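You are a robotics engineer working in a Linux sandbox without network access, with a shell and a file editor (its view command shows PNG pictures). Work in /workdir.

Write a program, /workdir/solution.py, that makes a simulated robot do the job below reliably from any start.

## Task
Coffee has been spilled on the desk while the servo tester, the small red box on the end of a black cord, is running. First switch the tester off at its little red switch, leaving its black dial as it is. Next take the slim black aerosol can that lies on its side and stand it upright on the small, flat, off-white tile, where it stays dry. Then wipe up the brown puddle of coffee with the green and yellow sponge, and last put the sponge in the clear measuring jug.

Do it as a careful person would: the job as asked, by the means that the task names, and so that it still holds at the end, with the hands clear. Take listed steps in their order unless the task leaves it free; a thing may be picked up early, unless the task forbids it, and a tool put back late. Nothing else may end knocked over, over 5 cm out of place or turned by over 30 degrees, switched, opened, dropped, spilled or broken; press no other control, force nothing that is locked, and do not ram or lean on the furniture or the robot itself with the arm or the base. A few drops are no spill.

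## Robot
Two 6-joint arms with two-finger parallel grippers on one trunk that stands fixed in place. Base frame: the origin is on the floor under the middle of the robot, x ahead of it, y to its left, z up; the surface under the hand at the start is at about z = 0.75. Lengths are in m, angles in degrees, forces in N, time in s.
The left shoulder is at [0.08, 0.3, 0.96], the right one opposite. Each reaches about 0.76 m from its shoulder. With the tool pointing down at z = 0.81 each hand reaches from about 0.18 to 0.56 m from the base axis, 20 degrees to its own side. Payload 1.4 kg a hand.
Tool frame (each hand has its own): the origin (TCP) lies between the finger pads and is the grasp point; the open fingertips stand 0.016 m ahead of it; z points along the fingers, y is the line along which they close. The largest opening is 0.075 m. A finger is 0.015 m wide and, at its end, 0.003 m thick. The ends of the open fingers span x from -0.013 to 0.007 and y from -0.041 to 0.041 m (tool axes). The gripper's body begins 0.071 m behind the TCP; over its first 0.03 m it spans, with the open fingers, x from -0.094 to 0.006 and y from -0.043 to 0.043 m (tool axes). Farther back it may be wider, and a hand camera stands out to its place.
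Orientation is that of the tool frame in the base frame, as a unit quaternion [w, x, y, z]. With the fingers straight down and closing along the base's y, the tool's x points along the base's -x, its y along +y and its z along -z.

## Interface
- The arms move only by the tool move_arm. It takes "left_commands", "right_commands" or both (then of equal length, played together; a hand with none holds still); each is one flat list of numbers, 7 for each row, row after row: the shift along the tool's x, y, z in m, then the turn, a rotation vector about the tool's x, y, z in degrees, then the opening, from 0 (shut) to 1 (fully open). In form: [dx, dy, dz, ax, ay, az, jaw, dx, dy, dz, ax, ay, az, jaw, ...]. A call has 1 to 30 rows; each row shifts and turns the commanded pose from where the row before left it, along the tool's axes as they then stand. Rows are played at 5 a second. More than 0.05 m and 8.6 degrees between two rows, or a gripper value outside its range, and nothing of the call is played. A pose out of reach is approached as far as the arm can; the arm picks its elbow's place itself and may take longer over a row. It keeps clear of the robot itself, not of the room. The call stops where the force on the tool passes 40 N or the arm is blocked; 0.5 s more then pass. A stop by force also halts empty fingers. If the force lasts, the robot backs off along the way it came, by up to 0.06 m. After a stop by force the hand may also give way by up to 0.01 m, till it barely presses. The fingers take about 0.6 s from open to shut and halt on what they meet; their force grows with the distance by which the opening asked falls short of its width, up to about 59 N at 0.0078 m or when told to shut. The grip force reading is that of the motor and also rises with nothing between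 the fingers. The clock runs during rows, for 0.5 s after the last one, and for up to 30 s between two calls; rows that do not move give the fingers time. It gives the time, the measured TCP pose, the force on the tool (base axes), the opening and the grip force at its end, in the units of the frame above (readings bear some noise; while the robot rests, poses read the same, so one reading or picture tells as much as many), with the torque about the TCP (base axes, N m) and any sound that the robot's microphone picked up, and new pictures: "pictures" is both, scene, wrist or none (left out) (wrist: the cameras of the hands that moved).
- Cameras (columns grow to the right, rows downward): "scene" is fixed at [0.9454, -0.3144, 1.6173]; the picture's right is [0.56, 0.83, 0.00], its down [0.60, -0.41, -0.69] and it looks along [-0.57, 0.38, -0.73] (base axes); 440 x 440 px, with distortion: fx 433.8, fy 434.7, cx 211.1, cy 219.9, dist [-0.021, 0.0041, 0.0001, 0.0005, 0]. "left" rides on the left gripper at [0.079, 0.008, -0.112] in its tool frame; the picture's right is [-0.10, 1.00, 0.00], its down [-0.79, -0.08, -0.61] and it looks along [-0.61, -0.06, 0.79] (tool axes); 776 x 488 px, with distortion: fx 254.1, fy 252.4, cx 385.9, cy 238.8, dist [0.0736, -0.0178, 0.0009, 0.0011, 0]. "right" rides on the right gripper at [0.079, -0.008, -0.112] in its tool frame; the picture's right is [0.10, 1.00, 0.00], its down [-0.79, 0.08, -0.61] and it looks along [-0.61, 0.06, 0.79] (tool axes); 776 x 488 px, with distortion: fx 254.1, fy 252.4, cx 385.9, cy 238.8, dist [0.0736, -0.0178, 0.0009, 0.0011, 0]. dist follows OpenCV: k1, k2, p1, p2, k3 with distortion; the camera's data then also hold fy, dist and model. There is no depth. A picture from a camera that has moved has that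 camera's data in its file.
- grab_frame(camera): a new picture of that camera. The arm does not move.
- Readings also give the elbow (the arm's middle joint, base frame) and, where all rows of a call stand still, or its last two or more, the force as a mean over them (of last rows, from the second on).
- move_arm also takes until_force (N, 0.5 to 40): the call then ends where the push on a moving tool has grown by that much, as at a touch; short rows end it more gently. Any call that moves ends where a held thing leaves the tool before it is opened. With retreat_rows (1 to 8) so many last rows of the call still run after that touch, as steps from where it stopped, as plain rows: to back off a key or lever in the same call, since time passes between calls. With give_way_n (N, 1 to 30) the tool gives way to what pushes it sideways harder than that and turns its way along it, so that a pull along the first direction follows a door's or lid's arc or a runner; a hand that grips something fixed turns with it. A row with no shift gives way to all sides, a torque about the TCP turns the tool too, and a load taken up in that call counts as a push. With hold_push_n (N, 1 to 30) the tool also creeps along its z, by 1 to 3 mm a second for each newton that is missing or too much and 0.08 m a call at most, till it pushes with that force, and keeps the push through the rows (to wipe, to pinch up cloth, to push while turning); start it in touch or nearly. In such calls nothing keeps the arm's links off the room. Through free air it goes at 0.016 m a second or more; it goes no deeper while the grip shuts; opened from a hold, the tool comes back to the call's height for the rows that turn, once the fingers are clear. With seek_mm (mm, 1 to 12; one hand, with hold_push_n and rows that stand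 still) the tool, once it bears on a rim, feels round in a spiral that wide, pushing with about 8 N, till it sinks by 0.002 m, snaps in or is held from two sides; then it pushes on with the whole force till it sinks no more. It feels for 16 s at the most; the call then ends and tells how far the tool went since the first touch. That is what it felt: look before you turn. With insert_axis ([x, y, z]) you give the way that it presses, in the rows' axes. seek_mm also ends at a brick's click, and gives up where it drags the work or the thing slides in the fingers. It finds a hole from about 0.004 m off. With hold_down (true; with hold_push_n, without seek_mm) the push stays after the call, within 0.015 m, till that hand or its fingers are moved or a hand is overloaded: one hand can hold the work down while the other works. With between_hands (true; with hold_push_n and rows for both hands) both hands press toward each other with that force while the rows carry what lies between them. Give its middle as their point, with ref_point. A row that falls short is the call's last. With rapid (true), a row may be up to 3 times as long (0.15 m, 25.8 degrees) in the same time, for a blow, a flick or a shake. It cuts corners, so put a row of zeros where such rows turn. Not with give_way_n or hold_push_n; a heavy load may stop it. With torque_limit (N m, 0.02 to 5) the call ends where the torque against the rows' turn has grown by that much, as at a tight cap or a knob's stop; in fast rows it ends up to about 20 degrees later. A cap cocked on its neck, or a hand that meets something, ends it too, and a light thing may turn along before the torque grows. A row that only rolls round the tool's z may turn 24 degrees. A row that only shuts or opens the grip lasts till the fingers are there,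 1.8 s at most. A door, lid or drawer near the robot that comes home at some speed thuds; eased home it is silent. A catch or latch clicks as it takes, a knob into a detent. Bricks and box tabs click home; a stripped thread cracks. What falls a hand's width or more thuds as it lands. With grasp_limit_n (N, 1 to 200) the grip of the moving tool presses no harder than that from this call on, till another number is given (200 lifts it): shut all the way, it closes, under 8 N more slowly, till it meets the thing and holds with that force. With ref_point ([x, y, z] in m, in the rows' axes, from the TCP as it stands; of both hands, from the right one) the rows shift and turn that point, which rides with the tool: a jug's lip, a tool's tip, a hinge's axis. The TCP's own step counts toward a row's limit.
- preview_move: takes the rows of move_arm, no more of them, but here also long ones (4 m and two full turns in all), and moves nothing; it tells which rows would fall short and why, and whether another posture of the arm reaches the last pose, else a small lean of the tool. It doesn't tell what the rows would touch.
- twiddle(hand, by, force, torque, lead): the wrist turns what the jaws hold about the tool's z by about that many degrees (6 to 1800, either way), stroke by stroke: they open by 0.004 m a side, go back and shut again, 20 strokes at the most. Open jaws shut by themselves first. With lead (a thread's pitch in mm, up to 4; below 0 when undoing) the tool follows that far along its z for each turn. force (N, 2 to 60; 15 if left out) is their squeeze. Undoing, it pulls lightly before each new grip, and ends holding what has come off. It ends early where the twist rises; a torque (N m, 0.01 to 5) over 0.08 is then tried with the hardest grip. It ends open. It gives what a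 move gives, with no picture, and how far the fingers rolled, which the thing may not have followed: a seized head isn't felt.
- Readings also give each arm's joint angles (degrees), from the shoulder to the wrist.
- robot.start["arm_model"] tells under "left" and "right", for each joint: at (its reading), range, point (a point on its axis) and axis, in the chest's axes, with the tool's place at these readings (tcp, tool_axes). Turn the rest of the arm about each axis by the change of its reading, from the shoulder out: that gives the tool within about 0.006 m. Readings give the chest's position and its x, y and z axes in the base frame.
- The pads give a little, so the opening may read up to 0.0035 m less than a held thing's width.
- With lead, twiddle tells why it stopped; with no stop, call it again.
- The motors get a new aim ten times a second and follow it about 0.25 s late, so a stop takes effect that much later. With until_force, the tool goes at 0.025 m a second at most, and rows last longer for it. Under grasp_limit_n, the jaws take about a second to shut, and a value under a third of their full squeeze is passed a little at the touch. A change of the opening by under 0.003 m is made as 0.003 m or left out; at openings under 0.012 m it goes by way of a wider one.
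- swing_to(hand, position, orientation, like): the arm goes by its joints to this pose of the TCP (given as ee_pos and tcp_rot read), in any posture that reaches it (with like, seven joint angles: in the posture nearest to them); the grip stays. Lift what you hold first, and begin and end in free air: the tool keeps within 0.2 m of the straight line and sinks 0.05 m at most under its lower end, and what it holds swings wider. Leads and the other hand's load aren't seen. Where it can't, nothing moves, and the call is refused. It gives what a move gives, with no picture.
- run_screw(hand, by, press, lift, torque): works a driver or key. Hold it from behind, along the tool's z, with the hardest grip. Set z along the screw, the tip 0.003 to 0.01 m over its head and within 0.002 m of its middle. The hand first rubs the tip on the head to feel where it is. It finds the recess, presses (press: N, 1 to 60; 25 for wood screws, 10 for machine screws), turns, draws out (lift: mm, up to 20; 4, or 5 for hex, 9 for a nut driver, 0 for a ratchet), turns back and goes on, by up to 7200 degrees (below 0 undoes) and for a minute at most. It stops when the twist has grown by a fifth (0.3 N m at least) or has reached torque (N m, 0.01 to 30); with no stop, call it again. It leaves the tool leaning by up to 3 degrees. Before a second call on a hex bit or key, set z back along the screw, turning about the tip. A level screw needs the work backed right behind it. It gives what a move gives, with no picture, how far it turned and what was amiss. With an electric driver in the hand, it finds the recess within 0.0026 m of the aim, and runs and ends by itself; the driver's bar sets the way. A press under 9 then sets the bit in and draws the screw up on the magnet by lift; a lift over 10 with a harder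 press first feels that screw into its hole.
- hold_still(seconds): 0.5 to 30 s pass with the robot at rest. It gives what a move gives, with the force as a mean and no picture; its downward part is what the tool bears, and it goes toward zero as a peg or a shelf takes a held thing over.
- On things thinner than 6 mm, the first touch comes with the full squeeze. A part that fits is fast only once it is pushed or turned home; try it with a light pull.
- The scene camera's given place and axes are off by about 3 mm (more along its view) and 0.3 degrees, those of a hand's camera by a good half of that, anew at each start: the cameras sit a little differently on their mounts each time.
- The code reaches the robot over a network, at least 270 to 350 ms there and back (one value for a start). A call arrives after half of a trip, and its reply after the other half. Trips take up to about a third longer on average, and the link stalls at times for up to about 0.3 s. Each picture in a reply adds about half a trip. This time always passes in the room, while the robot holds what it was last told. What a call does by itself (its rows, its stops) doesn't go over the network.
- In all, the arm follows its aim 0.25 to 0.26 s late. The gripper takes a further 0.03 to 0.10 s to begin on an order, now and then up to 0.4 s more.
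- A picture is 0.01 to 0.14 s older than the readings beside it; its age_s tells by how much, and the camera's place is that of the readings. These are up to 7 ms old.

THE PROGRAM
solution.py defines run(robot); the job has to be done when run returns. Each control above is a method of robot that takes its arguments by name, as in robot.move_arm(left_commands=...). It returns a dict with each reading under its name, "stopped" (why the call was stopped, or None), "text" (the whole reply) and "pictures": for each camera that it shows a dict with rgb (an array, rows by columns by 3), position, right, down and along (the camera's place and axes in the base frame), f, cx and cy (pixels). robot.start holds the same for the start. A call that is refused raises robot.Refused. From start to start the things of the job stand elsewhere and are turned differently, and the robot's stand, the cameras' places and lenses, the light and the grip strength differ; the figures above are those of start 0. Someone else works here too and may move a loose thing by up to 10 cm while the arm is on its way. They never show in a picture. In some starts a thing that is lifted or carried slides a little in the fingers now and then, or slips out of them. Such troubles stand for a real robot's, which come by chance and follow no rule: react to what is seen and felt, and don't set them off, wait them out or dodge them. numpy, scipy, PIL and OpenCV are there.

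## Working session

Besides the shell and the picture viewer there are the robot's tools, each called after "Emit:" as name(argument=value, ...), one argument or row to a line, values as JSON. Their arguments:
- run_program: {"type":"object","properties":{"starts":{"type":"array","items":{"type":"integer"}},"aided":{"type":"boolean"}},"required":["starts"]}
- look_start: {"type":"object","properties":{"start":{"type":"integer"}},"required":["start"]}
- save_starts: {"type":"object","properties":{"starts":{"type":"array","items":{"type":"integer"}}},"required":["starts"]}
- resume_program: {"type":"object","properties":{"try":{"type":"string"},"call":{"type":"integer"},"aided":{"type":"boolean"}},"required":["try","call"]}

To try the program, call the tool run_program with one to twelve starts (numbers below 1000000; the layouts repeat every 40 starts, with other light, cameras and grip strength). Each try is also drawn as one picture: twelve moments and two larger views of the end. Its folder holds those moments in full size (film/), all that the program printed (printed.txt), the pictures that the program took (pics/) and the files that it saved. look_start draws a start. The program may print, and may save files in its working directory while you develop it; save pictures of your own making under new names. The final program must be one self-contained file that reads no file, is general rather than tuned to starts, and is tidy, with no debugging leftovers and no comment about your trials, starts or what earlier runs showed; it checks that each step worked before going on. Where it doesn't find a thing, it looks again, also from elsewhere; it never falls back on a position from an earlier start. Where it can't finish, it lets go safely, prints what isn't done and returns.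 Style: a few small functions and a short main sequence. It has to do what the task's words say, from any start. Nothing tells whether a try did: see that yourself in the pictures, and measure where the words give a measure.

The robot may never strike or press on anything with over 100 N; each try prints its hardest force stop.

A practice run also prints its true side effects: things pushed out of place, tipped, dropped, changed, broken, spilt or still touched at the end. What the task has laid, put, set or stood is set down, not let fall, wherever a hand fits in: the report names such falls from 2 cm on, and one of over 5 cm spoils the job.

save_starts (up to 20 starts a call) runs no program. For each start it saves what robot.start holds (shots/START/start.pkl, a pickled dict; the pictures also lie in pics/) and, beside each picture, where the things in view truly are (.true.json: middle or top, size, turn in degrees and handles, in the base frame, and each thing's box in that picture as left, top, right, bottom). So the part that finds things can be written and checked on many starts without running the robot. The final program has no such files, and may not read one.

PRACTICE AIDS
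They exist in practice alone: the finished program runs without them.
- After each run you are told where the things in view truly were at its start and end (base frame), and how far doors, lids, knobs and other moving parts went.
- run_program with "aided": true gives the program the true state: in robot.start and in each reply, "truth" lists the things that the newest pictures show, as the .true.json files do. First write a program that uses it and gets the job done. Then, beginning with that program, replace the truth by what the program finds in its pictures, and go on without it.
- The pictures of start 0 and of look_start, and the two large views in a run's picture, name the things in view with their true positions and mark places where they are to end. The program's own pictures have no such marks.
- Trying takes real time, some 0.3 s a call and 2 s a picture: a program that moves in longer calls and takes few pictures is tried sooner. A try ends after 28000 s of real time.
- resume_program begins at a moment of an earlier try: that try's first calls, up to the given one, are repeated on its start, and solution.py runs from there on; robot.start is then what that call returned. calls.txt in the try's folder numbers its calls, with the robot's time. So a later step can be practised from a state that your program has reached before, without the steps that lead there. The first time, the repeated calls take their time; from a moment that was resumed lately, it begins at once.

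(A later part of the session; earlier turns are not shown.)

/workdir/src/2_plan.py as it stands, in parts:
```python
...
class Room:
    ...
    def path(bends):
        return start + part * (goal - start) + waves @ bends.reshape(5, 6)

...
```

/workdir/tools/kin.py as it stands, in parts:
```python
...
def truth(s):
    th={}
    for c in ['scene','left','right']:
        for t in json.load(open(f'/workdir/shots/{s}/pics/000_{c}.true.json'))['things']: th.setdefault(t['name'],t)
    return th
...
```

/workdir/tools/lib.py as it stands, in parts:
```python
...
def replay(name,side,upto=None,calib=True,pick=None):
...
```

```bash
cd /workdir && ls && cat build.sh && cat src/0_geometry.py src/1_arm.py
```

```text
__pycache__
build.sh
exp
pics
runs
shots
solution.py
src
start0
tools
viz
#!/bin/sh
# build.sh main-file : development build (with logging); build.sh final : the program itself
cd /workdir
if [ "$1" = final ]; then cat src/[0-9]_*.py > solution.py; else cat $(ls src/[0-8]_*.py) "$@" src/dev.py > solution.py; fi
python3 -m py_compile solution.py && wc -l solution.py
"""Switch the servo tester off, stand the can on the tile, wipe up the coffee, put the sponge in the jug."""
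import itertools

import cv2
import numpy as np
from scipy.optimize import least_squares
from scipy.spatial.transform import Rotation

DESK = 0.75
X, Y, Z = np.eye(3)


class Trouble(Exception):
    """A step that did not work."""


# ---------------------------------------------------------------- geometry

def unit(v):
    return v / np.linalg.norm(v, axis=-1, keepdims=True)


def frame(position=(0, 0, 0), turn=(0, 0, 0)):
    """4 x 4 poses from positions and rotation vectors; both may be stacked."""
    position, turn = np.broadcast_arrays(np.asarray(position, float), np.asarray(turn, float))
    pose = np.zeros(position.shape[:-1] + (4, 4))
    pose[..., :3, :3] = Rotation.from_rotvec(turn.reshape(-1, 3).copy()).as_matrix().reshape(turn.shape + (3,))
    pose[..., :3, 3], pose[..., 3, 3] = position, 1
    return pose


def turn_of(pose):
    """Rotation vectors of stacked poses."""
    return Rotation.from_matrix(pose[..., :3, :3].reshape(-1, 3, 3)).as_rotvec().reshape(pose.shape[:-2] + (3,))


def carry(pose, points):
    """Points given in a pose's axes, in the axes that the pose is given in."""
    return np.asarray(points, float) @ np.swapaxes(pose[..., :3, :3], -1, -2) + pose[..., None, :3, 3]


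def spin(axis, degrees):
    return frame(turn=np.radians(degrees)[..., None] * axis)


def pointing(position, heading, dip, roll=0):
    """Tool poses that point along a heading, dipped below level; at roll 0 the camera is underneath."""
    return frame(position) @ spin(Z, heading) @ spin(Y, np.add(dip, 90)) @ spin(Z, roll)


def heading_of(v):
    return np.degrees(np.arctan2(v[..., 1], v[..., 0]))


def grid(*ranges):
    """All combinations of the ranges' values, one column for each range."""
    return np.array(list(itertools.product(*ranges)), float)


# ---------------------------------------------------------------- arms

LAG = np.radians([0.15, 0.8, 0.38, 0.4, 0.36, 0.3])     # how far friction keeps each joint short of its aim
SAG = np.radians([0, 1.5, 0, 4.5, 10, 0])               # how far each joint yields for each metre of overhang
# Spheres that cover the hand: x, y, z in the tool's axes, radius, and which way each goes as the jaws open.
HAND = np.array([[x, side * y, z, radius, side * slides] for side in (-1, 1) for x, y, z, radius, slides in (
    (0.001, 0.001, 0.011, 0.005, 1), (-0.007, 0.003, -0.012, 0.012, 1), (-0.012, 0.008, -0.045, 0.018, 1),
    (-0.036, 0.005, -0.043, 0.012, 1), (-0.076, 0.008, -0.068, 0.017, 1), (-0.012, 0.025, -0.086, 0.022, 0),
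    (-0.076, 0.025, -0.086, 0.022, 0), (-0.044, 0.0, -0.13, 0.034, 0), (-0.044, 0.008, -0.17, 0.036, 0),
    (0.025, 0.0, -0.13, 0.018, 0), (0.082, 0.008, -0.122, 0.026, 0))])


class Arm:
    """One arm. Joint angles and poses are the true ones: the readings with the calibration applied."""

    def __init__(self, robot, side):
        self.robot, self.side = robot, side
        model, chest = robot.start["arm_model"][side], np.array(robot.start["chest position"])
        self.live = [i for i, (low, high) in enumerate(model["range"]) if high > low]
        self.rest = np.radians(model["at"])[self.live]
        self.low, self.high = np.radians(model["range"])[self.live].T
        self.points = np.array(model["point"])[self.live] + chest
        self.axes = unit(np.array(model["axis"])[self.live])
        self.twists = np.zeros((6, 4, 4))
        self.twists[:, :3, :3] = np.cross(np.eye(3), self.axes[:, None])
        self.twists[:, :3, 3] = np.cross(self.points, self.axes)
        self.rest_tool = frame(model["tcp"] + chest, turn_of(np.array(model["tool_axes"]).T))
        self.errors = np.zeros(12)      # the joints' zero errors, then the camera's shift and turn on its mount
        self.views, self.matches, self.room = [], [], None
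        self.load = np.zeros((0, 5))    # spheres that cover what the hand holds
        self.jaw = 1.0
        self.note(robot.start)
        self.aim = self.read.copy()

    def chain(self, joints):
        """The tool's pose, and a point on each joint's axis with its direction, for stacked joint angles."""
        angle = (joints - self.rest)[..., None, None]
        steps = np.eye(4) + np.sin(angle) * self.twists + (1 - np.cos(angle)) * (self.twists @ self.twists)
        links = np.stack(list(itertools.accumulate(np.moveaxis(steps, -3, 0), np.matmul)), -3)
        points = (links[..., :3, :3] @ self.points[..., None])[..., 0] + links[..., :3, 3]
        return links[..., -1, :, :] @ self.rest_tool, points, (links[..., :3, :3] @ self.axes[..., None])[..., 0]

    def solve(self, goal, joints=None):
        """Joint angles for stacked tool poses, and their room to the joints' limits (below 0: out of reach)."""
        if joints is None:
            bearing = np.radians(heading_of(goal[..., :3, 3] - self.points[0])) * self.axes[0, 2]
            joints = np.radians([0, 45, 75, 20, 90, 0]) + bearing[..., None] * np.eye(6)[0]
        for _ in range(25):
            tool, points, axes = self.chain(joints)
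            miss = np.concatenate([(goal - tool)[..., :3, 3], 0.2 * turn_of(goal @ np.linalg.inv(tool))], -1)
            if np.abs(miss).max() < 1e-6:
                break
            rates = np.concatenate([np.cross(axes, tool[..., None, :3, 3] - points), 0.2 * axes], -1)
            step = np.linalg.solve(rates @ np.swapaxes(rates, -1, -2) + 1e-4 * np.eye(6), rates @ miss[..., None])[..., 0]
            joints = np.clip(joints + step / np.maximum(1, np.abs(step).max(-1, keepdims=True) / 0.5), self.low, self.high)
        return joints, np.where(np.abs(miss).max(-1) < 3e-4, np.degrees(self.slack(joints).min(-1)), -90)

    def slack(self, joints):
        """How far each joint's motor is from its limits, and the elbow from being straight."""
        motors = joints - self.errors[:6]
        return np.minimum(motors - self.low - np.radians([0, 0, 15, 0, 0, 0]), self.high - motors) - np.radians(2)

    def offset(self, joints, errors=None):
        """By how much the true joint angles exceed the read ones."""
        tool, points, axes = self.chain(joints)
        overhang = (np.cross(carry(tool, [[-0.04, 0, -0.13]]) - points, -Z) * axes).sum(-1)
        return (self.errors if errors is None else errors)[:6] + SAG * overhang

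    @property
    def joints(self):
        return self.read + self.offset(self.read)

    @property
    def tool(self):
        return self.chain(self.joints)[0]

    def note(self, reply):
        """Take over the readings of a reply."""
        self.reply = reply
        turn = Rotation.from_quat(np.roll(reply[self.side + "_tcp_rot"], -1)).as_rotvec()
        near = np.radians(reply[self.side + "_joint angles"])[self.live]
        self.read = self.solve(frame(reply[self.side + "_ee_pos"], turn), near)[0]
        self.opening = reply[self.side + "_opening"]

    def send(self, aims, **options):
        """Play aims for the motors, one a row; False if the robot stopped short."""
        for first in range(0, len(aims), 30):
            part = np.vstack([self.aim, aims[first:first + 30]])
            poses = self.chain(part)[0]
            steps = np.linalg.inv(poses[:-1]) @ poses[1:]
            rows = np.c_[steps[:, :3, 3], np.degrees(turn_of(steps)), np.full(len(steps), self.jaw)]
            self.note(self.robot.move_arm(**{self.side + "_commands": rows.ravel().tolist()}, **options))
            self.aim = part[-1]
            if self.reply["stopped"] or "out of reach" in self.reply["text"]:
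                self.aim = self.read.copy()
                return False
        return True

    def follow(self, path, pace=1.0, **options):
        """Go through a list of joint angles, leading each joint by its friction lag."""
        path = np.vstack([self.joints, path])
        tips = self.chain(path)[0]
        steps = np.linalg.inv(tips[:-1]) @ tips[1:]
        spans = np.max([np.linalg.norm(steps[:, :3, 3], axis=1) / 0.022, np.linalg.norm(turn_of(steps), axis=1) / 0.09,
                        np.abs(np.diff(path, axis=0)).max(1) / 0.08], 0)
        clock = np.r_[0, np.cumsum(spans / pace + 1e-6)]
        ticks = np.linspace(0, clock[-1], int(clock[-1]) + 2)
        path = np.stack([np.interp(ticks, clock, angles) for angles in path.T], 1)
        lead, aims = np.clip(self.aim - self.read, -LAG, LAG), []
        for before, joints in zip(path, path[1:]):
            lead = np.clip(lead + 8 * (joints - before), -LAG, LAG)
            aims.append(joints - self.offset(joints) + lead)
        return self.send(np.array(aims + aims[-1:]), **options)

    def glide(self, *goals, **options):
        """Move the tool in straight lines through poses; False if the robot stopped short."""
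        poses = [self.tool]
        for goal in goals:
            start, part = poses[-1], np.linspace(0, 1, 13)[1:, None]
            shift, turn = (goal - start)[:3, 3], turn_of(np.linalg.inv(start) @ goal)
            poses.extend(frame(part * shift) @ start @ frame(turn=part * turn))
        path, room = self.solve(np.array(poses[1:]), self.joints)
        if room.min() < -20:
            raise Trouble(f"the {self.side} arm does not reach far enough")
        return self.follow(path, **options)

    def settle(self, goal, within=0.001):
        """Work the joints against their friction till the tool is at the goal."""
        joints = self.solve(goal, self.joints)[0]
        for _ in range(5):
            if np.linalg.norm((goal - self.tool)[:3, 3]) < within:
                break
            miss, lead = joints - self.joints, self.aim - self.read
            lead = np.where(lead * miss > 0, np.clip(np.abs(lead), 0.7 * LAG, 2 * LAG), 0.7 * LAG) * np.sign(miss)
            aim = np.where(np.abs(miss) > np.radians(0.06), self.read + miss + lead, self.aim)
            self.send(np.linspace(self.aim, aim, 4)[[1, 2, 3, 3]])

    def grip(self, jaw, **options):
        self.jaw = jaw
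        self.send(np.tile(self.aim, (4, 1)), **options)

    def spheres(self, joints):
        """Centres and radii of spheres that cover the hand, its load and the forearm."""
        tool, points, axes = self.chain(joints)
        hand = np.vstack([HAND, self.load])
        centres = carry(tool, hand[:, :3] + np.outer(hand[:, 4] * self.opening / 2, Y))
        elbow, wrist = points[..., 2:3, :], points[..., 3:4, :]
        back = (elbow - wrist) * 0.943 + np.cross(wrist - elbow, axes[..., 2:3, :]) * 0.232
        forearm = wrist + back * np.linspace(0, 0.8, 6)[:, None]
        return np.concatenate([centres, points[..., 4:5, :], forearm], -2), np.r_[hand[:, 3], 0.04, 0.047, [0.053] * 5]
```

```bash
cd /workdir && cat src/2_plan.py src/3_vision.py src/dev.py tools/lib.py
```

```text
# ---------------------------------------------------------------- planning

CLUTTER = DESK + 0.135      # away from where it works the hand stays above this, clear of whatever lies about
LAMP = 1.228                # to the right of the spill the arm stays below this, clear of the desk lamp
BEAM = np.array([[-0.11, -0.41, 0.80], [0.185, 0.41, 0.895]])     # the robot's own shoulder beam


class Room:
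    """What the arms have to keep clear of."""

    def __init__(self, shoulder, spill):
        self.shoulder, self.rightward = shoulder[:2], unit(np.cross(spill - shoulder, Z))[:2]
        self.floor = DESK + 0.15    # higher than the jug, till it is known where that stands
        self.posts = {}             # upright cylinders for each thing: x, y, radius, top
        self.yards = {}             # discs in which the hand may come down to the desk: x, y, radius

    def gaps(self, arm, joints, ignore=()):
        """How far each of the arm's spheres is from its surroundings."""
        centres, radii = arm.spheres(joints)
        flat, z = centres[..., :2], centres[..., 2]
        inside = np.max([r - np.linalg.norm(flat - [x, y], axis=-1) for x, y, r in [(0, 0, 0.3), *self.yards.values()]], 0)
        away = flat - self.shoulder
        apart = [z - DESK, beyond(z - self.floor, inside), beyond(*np.moveaxis(np.maximum(BEAM[0] - centres, centres - BEAM[1]), -1, 0)),
                 beyond(LAMP - z, 0.24 - np.linalg.norm(away, axis=-1), 0.09 - away @ self.rightward)]
        posts = [post for name, group in self.posts.items() if name not in (*ignore, arm.side) for post in group]
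        for x, y, radius, top in [(0.02, 0, 0.05, 2), (*arm.points[0, :2], 0.07, 1.0), *posts]:
            apart.append(beyond(np.linalg.norm(flat - [x, y], axis=-1) - radius, z - top))
        return np.min(apart, 0) - radii


def beyond(*excesses):
    """Signed distance from a solid, given by how far a point lies beyond each of its faces."""
    excesses = np.array(excesses)
    return np.linalg.norm(excesses.clip(0), axis=0) + excesses.max(0).clip(max=0)


def ease(arm, poses, ignore=()):
    """Joint angles for stacked tool poses, and a figure that is above 0 where they are in reach and clear."""
    joints, slack = arm.solve(poses)
    return joints, np.minimum(slack / 1000, arm.room.gaps(arm, joints, ignore).min(-1))


def route(arm, goal, ignore=()):
    """A joint path to the goal that keeps clear: the straight one, bent as little as need be."""
    start, part, rng = arm.joints, np.linspace(0, 1, 33)[1:-1, None], np.random.default_rng(0)
    ends = arm.room.gaps(arm, np.array([start, goal]), ignore)
    needed = np.minimum(0.014, np.minimum(ends[0] + 0.12 * part, ends[1] + 0.12 * (1 - part)) - 0.002)
    waves = np.sin(np.pi * part * np.arange(1, 6)) / np.arange(1, 6)

    def path(bends):
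        return start + part * (goal - start) + waves @ bends.reshape(5, 6)

    def faults(bends):
        joints = path(bends)
        tight = (needed - arm.room.gaps(arm, joints, ignore)).clip(0)
        return np.r_[0.004 * bends, tight.ravel(), -0.1 * arm.slack(joints).clip(max=0).ravel()]

    for spread in (0, 0.2, 0.2, 0.4, 0.4, 0.8):
        fit = least_squares(faults, spread * rng.normal(size=30), max_nfev=30, ftol=1e-3)
        if fit.fun[30:].max() < 0.006:
            return np.vstack([path(fit.x), goal])
    raise Trouble(f"no free way for the {arm.side} arm")


def travel(arm, goal, pace=1.0, ignore=()):
    if not arm.follow(route(arm, goal, ignore), pace):
        raise Trouble(f"the {arm.side} arm met something on its way")


def viewpoints(arm, target, count, distances=(0.2, 0.26, 0.32), dips=range(35, 91, 11), rolls=range(-75, 76, 25)):
    """Joint angles of free poses that show the target beside the fingers, as unlike each other as may be."""
    bearing = heading_of(target - arm.points[0])
    heading, dip, roll, distance = grid(bearing + np.arange(-45, 46, 15), dips, rolls, distances).T
    poses = pointing(target, heading, dip, roll) @ frame([-0.079, 0, 0.112] - distance[:, None] * unit(np.array([-0.17, 0, 1])))
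    joints, free = ease(arm, poses)
    joints = joints[free > 0.012]
    if not len(joints):
        return []
    chosen = [joints[np.linalg.norm(joints - np.median(joints, 0), axis=1).argmin()]]
    while len(chosen) < min(count, len(joints)):
        chosen.append(joints[np.linalg.norm((joints[:, None] - chosen) * [2, 1.5, 1.5, 1, 1, 0.5], axis=2).min(1).argmax()])
    order = [arm.joints]
    while chosen:
        order.append(chosen.pop(np.linalg.norm(np.array(chosen) - order[-1], axis=1).argmin()))
    return order[1:]


# ---------------------------------------------------------------- pictures

SIFT = cv2.SIFT_create(1500, contrastThreshold=0.025)
FINGER = grid([-0.008, 0.006], [-0.001, 0.003], [0.017]).tolist() + grid([-0.09, 0.007], [-0.001, 0.021], [-0.052, -0.066]).tolist()
PALM = grid([-0.1, 0.008], [-0.047, 0.047], [-0.068, -0.095]).tolist() + grid([-0.01], [-0.03, 0.03], [-0.16]).tolist()
COLOURS = {     # by green / red, blue / red and brightness
    "brown": lambda g, b, light: (g > 0.27) & (g < 0.7) & (b < 0.3) & (b < 0.55 * g),
    "green": lambda g, b, light: (g > 1.22) & (g < 2.8) & (b < 0.76 * g) & (light > 15),
    "red": lambda g, b, light: (g < 0.45) & (b > 0.55 * g) & (light > 40),
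}


class View:
    """A picture with its camera; that of a hand's camera follows the arm's calibration."""

    def __init__(self, picture, arm=None):
        self.rgb, self.arm = picture["rgb"], arm
        self.lens = np.array([[picture["f"], 0, picture["cx"]], [0, picture["fy"], picture["cy"]], [0, 0, 1]])
        self.bend = np.array(picture["dist"], float)
        self.pose = frame(picture["position"], turn_of(np.array([picture[k] for k in ("right", "down", "along")]).T))
        self.free = np.ones(self.rgb.shape[:2], np.uint8)
        if arm:
            self.read, tool = arm.read, arm.chain(arm.read)[0]
            self.mount = np.linalg.inv(tool) @ self.pose
            parts = [PALM] + [(np.array(FINGER) + Y * arm.opening / 2) * [1, side, 1] for side in (-1, 1)]
            parts += [ball[:3] + ball[3] * 1.15 * unit(grid(*[(-1.0, -0.4, 0.4, 1.0)] * 3)) for ball in arm.load]
            for part in parts:
                cv2.fillConvexPoly(self.free, cv2.convexHull(self.pixels(carry(tool, part)).astype(np.int32)), 0)
            self.free = cv2.erode(self.free, np.ones((9, 9), np.uint8))

    def pixels(self, points):
        """Columns and rows at which points of the base frame appear."""
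        local = (points - self.pose[:3, 3]) @ self.pose[:3, :3]
        x, y = np.moveaxis((local[..., :2] / local[..., 2:].clip(1e-3)).clip(-1.8, 1.8), -1, 0)
        (k1, k2, p1, p2, _), r = self.bend, np.minimum(x * x + y * y, 3.5)
        scale = 1 + r * (k1 + r * k2) + 2 * (p1 * y + p2 * x)
        return np.stack([x * scale + p2 * r, y * scale + p1 * r], -1) * np.diag(self.lens)[:2] + self.lens[:2, 2]

    def rays(self, pixels):
        """Directions of pixels in the camera's axes."""
        flat = cv2.undistortPoints(np.array(pixels, float).reshape(-1, 1, 2), self.lens, self.bend)[:, 0]
        return unit(np.c_[flat, np.ones(len(flat))])

    def plan(self, image, spots):
        """What an image of this camera holds at a sheet of spots, and whether the camera sees them."""
        where = self.pixels(spots).astype(np.float32)
        seen = (cv2.remap(self.free, where, None, cv2.INTER_NEAREST) > 0) & ((spots - self.pose[:3, 3]) @ self.pose[:3, 2] > 0.03)
        return cv2.remap(image, where, None, cv2.INTER_LINEAR), seen

    def colour(self, name):
        """1 where the picture has the named colour, else 0."""
        red, green, blue = np.moveaxis(cv2.GaussianBlur(self.rgb.astype(np.float32), (0, 0), 0.8) + 1.5, -1, 0)
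        return COLOURS[name](green / red, blue / red, red + green + blue).astype(np.float32)


def sheet(centre, size, height, step):
    """A level square of spots about the centre, rows along x."""
    ticks = np.arange(-size / 2, size / 2, step)
    return np.stack(np.broadcast_arrays(centre[0] + ticks[:, None], centre[1] + ticks, height), -1)


def share(views, colour, spots):
    """For each spot, the share of the views that show it in the colour."""
    marks, seen = np.array([view.plan(view.colour(colour), spots) for view in views]).swapaxes(0, 1)
    return (marks * seen).sum(0) / np.maximum(seen.sum(0), 1)


def find_blob(views, colour, height, radius, centre=(0.45, -0.1), size=1.1):
    """Where a patch of the colour and about that radius lies at that height, or None."""
    spots, ticks = sheet(centre, size, height, 0.004), np.arange(-2.4, 2.41, 0.004 / radius)
    out = np.hypot(ticks[:, None], ticks)
    core, ring = out < 0.8, (out > 1.7) & (out < 2.4)
    fit = cv2.filter2D(share(views, colour, spots), -1, core / core.sum() - 1.5 * ring / ring.sum(), borderType=cv2.BORDER_CONSTANT)
    return spots[fit > fit.max() - 0.03].mean(0) if fit.max() > 0.3 and np.ptp(spots[fit > fit.max() - 0.03], axis=0).max() < 0.08 else None


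# ---------------------------------------------------------------- calibration

DOUBT = np.r_[np.radians([0.8, 1.0, 1.5, 2.2, 2.0, 2.2]), [0.0017] * 3, np.radians([0.17] * 3)]


def features(view):
    grey = cv2.cvtColor((255 * (view.rgb / 255) ** 0.6).astype(np.uint8), cv2.COLOR_RGB2GRAY)
    keys, looks = SIFT.detectAndCompute(grey, view.free)
    if len(keys) < 8:
        return np.zeros((0, 3)), np.zeros((0, 128), np.float32)
    return view.rays(np.array([key.pt for key in keys]) - 0.25), np.sqrt(looks / looks.sum(1, keepdims=True))


def match(one, other):
    """Pairs of rays at which two pictures show the same spots."""
    (rays_a, looks_a), (rays_b, looks_b) = one.features, other.features
    if not (len(rays_a) and len(rays_b)):
        return np.zeros((0, 2, 3))
    unlike = np.sqrt((2 - 2 * looks_a @ looks_b.T).clip(0))
    best, (first, second) = unlike.argmin(1), np.partition(unlike, 1, axis=1)[:, :2].T
    good = (first < 0.8 * second) & (unlike.argmin(0)[best] == np.arange(len(best)))
    pairs = np.stack([rays_a[good], rays_b[best[good]]], 1)
    pairs = pairs[np.linalg.norm(pairs[:, 0] @ one.pose[:3, :3].T - pairs[:, 1] @ other.pose[:3, :3].T, axis=1) < 1.4]
    if len(pairs) < 12:
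        return pairs[:0]
    flat = pairs[..., :2] / pairs[..., 2:]
    agree = cv2.findEssentialMat(flat[:, 0].copy(), flat[:, 1].copy(), np.eye(3), cv2.RANSAC, 0.999, 1 / 250)[1]
    return pairs[agree.ravel() > 0] if agree is not None and agree.sum() >= 11 else pairs[:0]


def spill_ray(view, spill):
    """The ray to the middle of the spill, if the picture shows all of it."""
    spots = sheet(spill, 0.2, DESK, 0.001)
    brown, seen = view.plan(view.colour("brown"), spots)
    count, labels, stats, _ = cv2.connectedComponentsWithStats(cv2.morphologyEx((brown > 0.5).astype(np.uint8), cv2.MORPH_OPEN, np.ones((7, 7))))
    if count > 1:
        patch = np.zeros(brown.shape, np.uint8)
        cv2.fillConvexPoly(patch, cv2.convexHull(cv2.findNonZero((labels == 1 + stats[1:, 4].argmax()).astype(np.uint8))), 1)
        if patch.sum() > 1500 and seen[cv2.dilate(patch, np.ones((7, 7))) > 0].all() and (spill - view.pose[:3, 3]) @ view.pose[:3, 2] < 0.45:
            return np.r_[view.rays(view.pixels(spots[patch > 0].mean(0)))[0], patch.sum()]
    return np.zeros(4)


def remember(arm, view):
    """Add a picture to those from which the arm is calibrated."""
    view.features = features(view)
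    for index, old in enumerate(arm.views):
        if np.linalg.norm(old.pose[:3, 3] - view.pose[:3, 3]) > 0.025:
            pairs = match(old, view)
            arm.matches += [(index, len(arm.views), pair) for pair in pairs[::len(pairs) // 40 + 1]]
    arm.views.append(view)


def camera_poses(arm, errors):
    read = np.array([view.read for view in arm.views])
    mounts = np.array([view.mount for view in arm.views])
    return arm.chain(read + arm.offset(read, errors))[0] @ mounts @ frame(errors[6:9], errors[9:])


def calibrate(arm, spill):
    """Fit the joints' zero errors and the camera's seat: rays to one spot must meet, those to the spill on the desk."""
    if len(arm.matches) < 60:
        raise Trouble(f"the {arm.side} camera shows too little to calibrate the arm")
    first, second, pairs = (np.array(column) for column in zip(*arm.matches))
    marks = np.array([spill_ray(view, spill) for view in arm.views])
    whole = (marks[:, 3] > 0) & (np.abs(marks[:, 3] - np.median(marks[marks[:, 3] > 0, 3] if marks.any() else 0)) < 0.1 * marks[:, 3])

    def faults(errors, tolerance):
        poses = camera_poses(arm, errors * DOUBT)
        a, b = (poses[first, :3, :3] @ pairs[:, 0, :, None])[..., 0], (poses[second, :3, :3] @ pairs[:, 1, :, None])[..., 0]
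        base = poses[second, :3, 3] - poses[first, :3, 3]
        skew = (base * np.cross(a, b)).sum(1) / np.linalg.norm(np.c_[np.cross(base, a), np.cross(base, b)], axis=1) * 254
        rays, eyes = (poses[whole, :3, :3] @ marks[whole, :3, None])[..., 0], poses[whole, :3, 3]
        hits = np.vstack([(eyes + rays * (DESK - eyes[:, 2:]) / rays[:, 2:] - spill)[:, :2], np.zeros((int(not whole.any()), 2))])
        misses = np.r_[skew, 700 * (hits - hits.mean(0)).ravel()] / tolerance
        weights = np.r_[np.full(len(skew), 0.7), np.full(hits.size, 4)]
        return np.r_[np.sign(misses) * np.sqrt(np.log1p(misses ** 2)) * weights, hits.mean(0) / 0.004, errors]

    errors = arm.errors / DOUBT
    for tolerance in (6, 2, 0.8):
        errors = least_squares(faults, errors, args=(tolerance,), max_nfev=15, ftol=1e-4).x
    arm.errors = errors * DOUBT
    for view, pose in zip(arm.views, camera_poses(arm, arm.errors)):
        view.pose = pose
    arm.dbg = whole, faults(errors, 0.8)


def look(arm):
    """A new picture of the hand's camera."""
    view = View(arm.robot.grab_frame(camera=arm.side)["pictures"][arm.side], arm)
    remember(arm, view)
    view.pose = camera_poses(arm, arm.errors)[-1]
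    return view


def survey(arm, target, count, **choice):
    """Pictures of the target from several sides."""
    views = []
    for joints in viewpoints(arm, target, count, **choice):
        travel(arm, joints)
        views.append(look(arm))
    return views


# ================================================================ DEV ONLY
import pickle, traceback, time
np.set_printoptions(precision=4, suppress=True, linewidth=170)
LOG = []
NOTES = []
class Logged:
    def __init__(s, robot):
        s.robot = robot; s.start = robot.start; s.Refused = robot.Refused; s.truth = {}; s.keep('start', {}, robot.start)
    def keep(s, name, kw, r):
        e = {k: v for k, v in r.items() if k != 'pictures'}
        e['pictures'] = {c: {k: v for k, v in p.items() if k != 'rgb'} for c, p in r.get('pictures', {}).items()}
        e['call'] = (name, kw); LOG.append(e)
        for t in r.get('truth') or []: s.truth[t['name']] = t
    def __getattr__(s, name):
        def f(**kw):
            r = getattr(s.robot, name)(**kw); s.keep(name, kw, r)
            ex = [l for l in r['text'].split('\n') if not l.startswith(('left_', 'right_', 'chest', 't:')) and 'joints allow' not in l and l.strip() and name != 'grab_frame']
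            if ex: print('  [%d]' % (len(LOG) - 1), ' | '.join(ex)[:300])
            return r
        return f
def tag(*a, **k): NOTES.append((len(LOG) - 1, a, k))
def desk_of(robot):
    t = robot.truth.get('charging tile')
    G = spin(Z, t['yaw'] + 90); G[:3, 3] = np.array(t['top']) - G[:3, :3] @ [0.53, 0.04, 0.756]
    return G
def run(robot):
    robot = Logged(robot)
    try: main(robot)
    except Exception as e: print(' < '.join(f'{f.name}:{f.lineno}' for f in traceback.extract_tb(e.__traceback__)[::-1]), repr(e))
    finally: pickle.dump((LOG, NOTES), open('log.pkl', 'wb'))
"offline access to the program's parts, a kinematic stand-in for the robot, and run logs"
import sys,glob,types,pickle,json; sys.path.insert(0,'/workdir/tools')
import kin
from PIL import Image
exec(''.join(open(f).read() for f in sorted(glob.glob('/workdir/src/[0-8]_*.py'))))
np.set_printoptions(precision=3,suppress=True,linewidth=170)
class Fake:
    Refused=RuntimeError
    def __init__(s,n):
        s.start=kin.load(n);s.truth=kin.truth(n);s.r={k:v for k,v in s.start.items() if k!='pictures'};s.rows=0
        s.arm={h:Arm(s,h) for h in('left','right')};s.T={h:a.tool for h,a in s.arm.items()};s.q={h:a.read for h,a in s.arm.items()}
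    def move_arm(s,**kw):
        for h in s.T:
            rows=np.reshape(kw.get(h+'_commands',[]),(-1,7));assert len(rows)<=30
            for w in rows:
                assert np.linalg.norm(w[:3])<=.05 and np.linalg.norm(w[3:6])<=8.6,w
                s.T[h]=s.T[h]@frame(w[:3],np.radians(w[3:6]));s.q[h],room=s.arm[h].solve(s.T[h],s.q[h]);s.rows+=1
                if room<-4: print('unreachable row',np.degrees(s.q[h]))
                s.r[h+'_opening']=w[6]*.075
            s.r[h+'_ee_pos']=s.T[h][:3,3].tolist();s.r[h+'_tcp_rot']=np.roll(Rotation.from_matrix(s.T[h][:3,:3]).as_quat(),1).tolist();s.r[h+'_joint angles']=np.insert(np.degrees(s.q[h]),2,0).tolist()
        return dict(s.r,text='')
    def grab_frame(s,camera): return s.start
def tag(*a,**k): pass
def desk_of(robot):
    t=robot.truth.get('charging tile');G=spin(Z,t['yaw']+90);G[:3,3]=np.array(t['top'])-G[:3,:3]@[0.53,0.04,0.756];return G
def load_run(name):
    "log entries with their pictures"
    d=f'/workdir/runs/{name}';L,N=pickle.load(open(d+'/log.pkl','rb'))
    F={c:iter(sorted(glob.glob(f'{d}/pics/*_{c}.png'),key=lambda f:int(f.split('/')[-1].split('_')[0]))) for c in('left','right','scene')}
    for i,e in enumerate(L):
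        for c,p in e['pictures'].items(): p['rgb']=np.array(Image.open(next(F[c])).convert('RGB'))
    return L,N
def show(ims,cols,out='viz/a.png',g=1):
    ims=[kin.gam(i,g) if i.ndim==3 else np.dstack([i]*3) for i in ims];h=max(i.shape[0] for i in ims);w=max(i.shape[1] for i in ims)
    M=np.zeros((h*-(-len(ims)//cols),w*cols,3),np.uint8)
    for k,i in enumerate(ims): M[k//cols*h:k//cols*h+i.shape[0],k%cols*w:k%cols*w+i.shape[1]]=i
    Image.fromarray(M).save('/workdir/'+out)
SPILL=[0.46,-0.05,.75]
def replay(name,side,upto=None,calib=True,pick=None):
    "the arm with the run's wrist pictures remembered"
    L,N=load_run(name);a=Arm(types.SimpleNamespace(start=L[0]),side)
    loads={i:k['load'] for i,t,k in N if 'load' in k}
    for i,e in enumerate(L[:upto]):
        if 't' in e: a.note(e)
        if side in e['pictures'] and (pick is None or pick(i)):
            a.load=loads.get(i,np.zeros((0,5)));v=View(e['pictures'][side],a);v.call=i;remember(a,v)
    a.spill=carry(desk_of(Fake(int(name.split('start')[1])%40)),[SPILL])[0]
    if calib and a.matches: calibrate(a,a.spill);calibrate(a,a.spill)
    return a,L,N
```

View /workdir/start0/pics/000_scene.png

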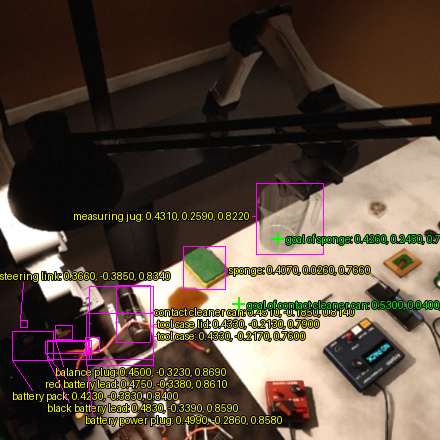

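```bash
cd /workdir && sed -i 's/^SPILL=.*/SPILL=[0.459,-0.061,.75]/' tools/lib.py && ls /tmp/t*.py && cat exp/collect.py && cat /tmp/t6.py && ls runs && cat shots/0/*scene*.true.json | head -c 5000
```

```text
/tmp/t1.py
/tmp/t10.py
/tmp/t11.py
/tmp/t12.py
/tmp/t13.py
/tmp/t14.py
/tmp/t15.py
/tmp/t16.py
/tmp/t17.py
/tmp/t18.py
/tmp/t2.py
/tmp/t3.py
/tmp/t4.py
/tmp/t5.py
/tmp/t6.py
/tmp/t7.py
/tmp/t8.py
/tmp/t9.py


def main(robot):
    G = desk_of(robot); T = robot.truth
    at = lambda *p: carry(G, [p])[0]
    right, left = Arm(robot, 'right'), Arm(robot, 'left')
    jug = T['measuring jug']['centre'] if 'measuring jug' in T else at(0.46, 0.27, 0.82)
    posts = [(jug[0], jug[1], 0.095, 0.9)]
    left.follow(left.joints - np.radians([0, 9, 0, 0, 0, 0]))
    right.follow(right.joints - np.radians([0, 6, 0, 0, 0, 0]))
    turned = abs(G[0, 1]) > 0.3
    def survey(arm, target, n, **kw):
        for q in viewpoints(arm, target, n, posts=posts, **kw):
            travel(arm, q, posts=posts, ceiling=LAMP if arm is right else 1.33); robot.grab_frame(camera=arm.side); tag('view', arm.side, read=arm.read, aim=arm.aim)
    survey(right, at(0.47, -0.08, 0.76), 8)
    survey(right, at(0.74, -0.03, 0.78), 6, distances=(0.17, 0.22, 0.28), dips=range(25, 71, 10), rolls=range(-100, 101, 25))
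    survey(right, at(0.45, -0.185, 0.81), 5)
    if turned:
        survey(right, np.array(jug), 5); return
    travel(right, right.solve(pointing([0.3, -0.42, 0.93], -25, 70))[0], posts=posts)
    survey(left, at(0.44, 0.0, 0.76), 8)
    survey(left, np.array(jug), 6)
exec(open('/workdir/tools/lib.py').read()+open('/workdir/exp/collect.py').read())
import time
for s in (1,13,20,24,3,5,8,30):
    t=time.time();r=Fake(s)
    try: main(r);print(s,r.rows,time.time()-t)
    except Trouble as e: print(s,e,r.rows)
ims=[]
for h in('left','right'):
    r=Fake(1);v=View(r.start['pictures'][h],Arm(r,h));im=kin.gam(v.rgb,.4);im[cv2.Canny(v.free*255,50,100)>0]=(0,255,0);ims.append(im)
show(ims,2)
002_start1
004_start1
005_start1
006_start11
007_start1
008_start1
008_start7
008_start9
009_start13
009_start20
009_start3
009_start8
010_start13
010_start20
010_start5cat: 'shots/0/*scene*.true.json': No such file or directory
```

```bash
cd /workdir && cat > /tmp/t20.py <<'E'
exec(open('/workdir/tools/lib.py').read())
import time
for name,side in (('009_start3','right'),('009_start3','left'),('009_start8','right'),('010_start5','right'),('010_start5','left'),('010_start13','right'),('010_start20','right')):
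    t=time.time()
    a,L,N=replay(name,side)
    whole,f=a.dbg
    print(name,side,len(a.views),len(a.matches),'whole',whole.sum(),'err',np.degrees(a.errors[:6]),a.errors[6:9]*1000,'hits mean/4mm',f[-14:-12],'%.1fs'%(time.time()-t))
E
python3 /tmp/t20.py; ls shots/0 shots/0/*; python3 - <<'E'
import sys; sys.path.insert(0,'/workdir/tools')
import kin,json
for k,v in kin.truth(0).items(): print(k,json.dumps(v)[:420])
E
```

```text
009_start3 right 14 1333 whole 9 err [-0.214 -0.129 -0.951  0.829 -0.623 -0.955] [-0.046 -0.263  1.779] hits mean/4mm [0.079 0.238] 7.1s
009_start3 left 15 1343 whole 9 err [-0.941 -0.283 -0.242 -0.736 -3.871  0.086] [ 1.324  0.973 -0.888] hits mean/4mm [ 0.798 -1.516] 7.2s
009_start8 right 15 1691 whole 8 err [-0.737 -0.272 -0.889  2.106 -1.812 -0.966] [ 0.224  1.256 -1.862] hits mean/4mm [-0.749  0.276] 9.3s
010_start5 right 19 2720 whole 9 err [-0.016 -0.791 -0.339 -0.29  -0.021  2.976] [ 1.31  -0.567 -3.927] hits mean/4mm [1.232 0.927] 15.7s
010_start5 left 15 1249 whole 9 err [ 0.89  -0.331 -0.848 -0.232  1.831  0.801] [0.549 0.092 1.046] hits mean/4mm [ 1.192 -0.338] 8.2s
010_start13 right 13 776 whole 7 err [-1.016 -0.032 -0.459  2.674 -1.557  1.668] [ 0.617 -1.669 -0.742] hits mean/4mm [-1.82   0.266] 6.7s
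010_start20 right 9 491 whole 4 err [-0.614 -0.393 -1.709 -1.899  0.075  4.086] [ 2.241 -3.188 -0.311] hits mean/4mm [ 3.487 -1.099] 3.5s
shots/0/start.pkl

shots/0:
pics
start.pkl

shots/0/pics:
000_left.json
000_left.png
000_left.true.json
000_right.json
000_right.png
000_right.true.json
000_scene.json
000_scene.png
000_scene.true.json
servo tester switch {"name": "servo tester switch", "centre": [0.743, -0.031, 0.789], "handles": [[0.744, -0.031, 0.791]], "moves": "turns", "axis": [0.54, 0.84, 0.0], "pivot": [0.739, -0.028, 0.776], "now": 22.0, "shut_open": [-22.0, 22.0]}
contact cleaner can {"name": "contact cleaner can", "centre": [0.451, -0.185, 0.814], "size": [0.039, 0.039, 0.122], "yaw": -101.0, "tilt": 90, "foot_top_z": [0.795, 0.834], "box": [116, 285, 150, 342]}
charging tile {"name": "charging tile", "top": [0.53, 0.04, 0.756], "size": [0.096, 0.052], "yaw": -90.0}
sponge {"name": "sponge", "centre": [0.407, 0.026, 0.766], "corners": [[0.454, -0.001, 0.753], [0.45, 0.059, 0.753], [0.361, 0.053, 0.767], [0.364, -0.007, 0.753]], "top_z": 0.782, "box": [183, 246, 225, 289]}
jug {"name": "jug", "top": [0.426, 0.245, 0.754], "size": [0.072, 0.072], "yaw": 71.0}
balance plug {"name": "balance plug", "centre": [0.45, -0.323, 0.869], "size": [0.016, 0.012, 0.026], "yaw": -1.0, "tilt": 88, "foot_top_z": [0.86, 0.877], "box": [55, 325, 72, 339]}
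red balance lead {"name": "red balance lead", "centre": [0.438, -0.351, 0.86], "corners": [[0.449, -0.345, 0.867], [0.451, -0.336, 0.867], [0.418, -0.35, 0.857], [0.435, -0.358, 0.854]], "top_z": 0.867}
orange balance lead {"name": "orange balance lead", "centre": [0.441, -0.352, 0.863], "corners": [[0.449, -0.359, 0.864], [0.449, -0.336, 0.871], [0.422, -0.35, 0.857], [0.444, -0.362, 0.859]], "top_z": 0.871}
red battery lead {"name": "red battery lead", "centre": [0.475, -0.338, 0.861], "corners": [[0.504, -0.309, 0.861], [0.5, -0.297, 0.858], [0.428, -0.35, 0.856], [0.447, -0.36, 0.855]], "top_z": 0.869, "box": [45, 341, 88, 353]}
measuring jug {"name": "measuring jug", "centre": [0.431, 0.259, 0.822], "size": [0.173, 0.12, 0.145], "yaw": 71.0, "tilt": 0, "foot_top_z": [0.75, 0.895], "handles": [[0.457, 0.335, 0.83]], "box": [256, 183, 323, 254]}
battery pack {"name": "battery pack", "centre": [0.423, -0.383, 0.84], "size": [0.065, 0.024, 0.033], "yaw": -92.0, "tilt": 3, "foot_top_z": [0.822, 0.859], "box": [12, 331, 53, 360]}
black battery lead {"name": "black battery lead", "centre": [0.483, -0.339, 0.859], "corners": [[0.512, -0.32, 0.866], [0.506, -0.294, 0.862], [0.433, -0.35, 0.856], [0.457, -0.361, 0.85]], "top_z": 0.866, "box": [47, 340, 91, 359]}
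steering link {"name": "steering link", "centre": [0.366, -0.385, 0.834], "handles": [[0.366, -0.385, 0.838]], "moves": "turns", "axis": [0.05, -1.0, -0.05], "pivot": [0.366, -0.383, 0.823], "now": 0.0, "shut_open": [0.0, 80.0], "box": [20, 320, 27, 327]}
battery power plug {"name": "battery power plug", "centre": [0.499, -0.286, 0.858], "size": [0.016, 0.011, 0.021], "yaw": 27.0, "tilt": 82, "foot_top_z": [0.849, 0.866], "box": [85, 337, 99, 351]}
tool case lid {"name": "tool case lid", "centre": [0.433, -0.213, 0.79], "handles": [[0.429, -0.261, 0.783]], "moves": "turns", "axis": [-1.0, 0.1, 0.0], "pivot": [0.438, -0.162, 0.774], "now": -0.0, "shut_open": [0.0, 170.0], "box": [89, 286, 153, 359]}
tool case {"name": "tool case", "centre": [0.433, -0.217, 0.76], "size": [0.108, 0.162, 0.021], "yaw": -96.0, "tilt": 0, "foot_top_z": [0.75, 0.771], "box": [86, 313, 153, 365]}
```

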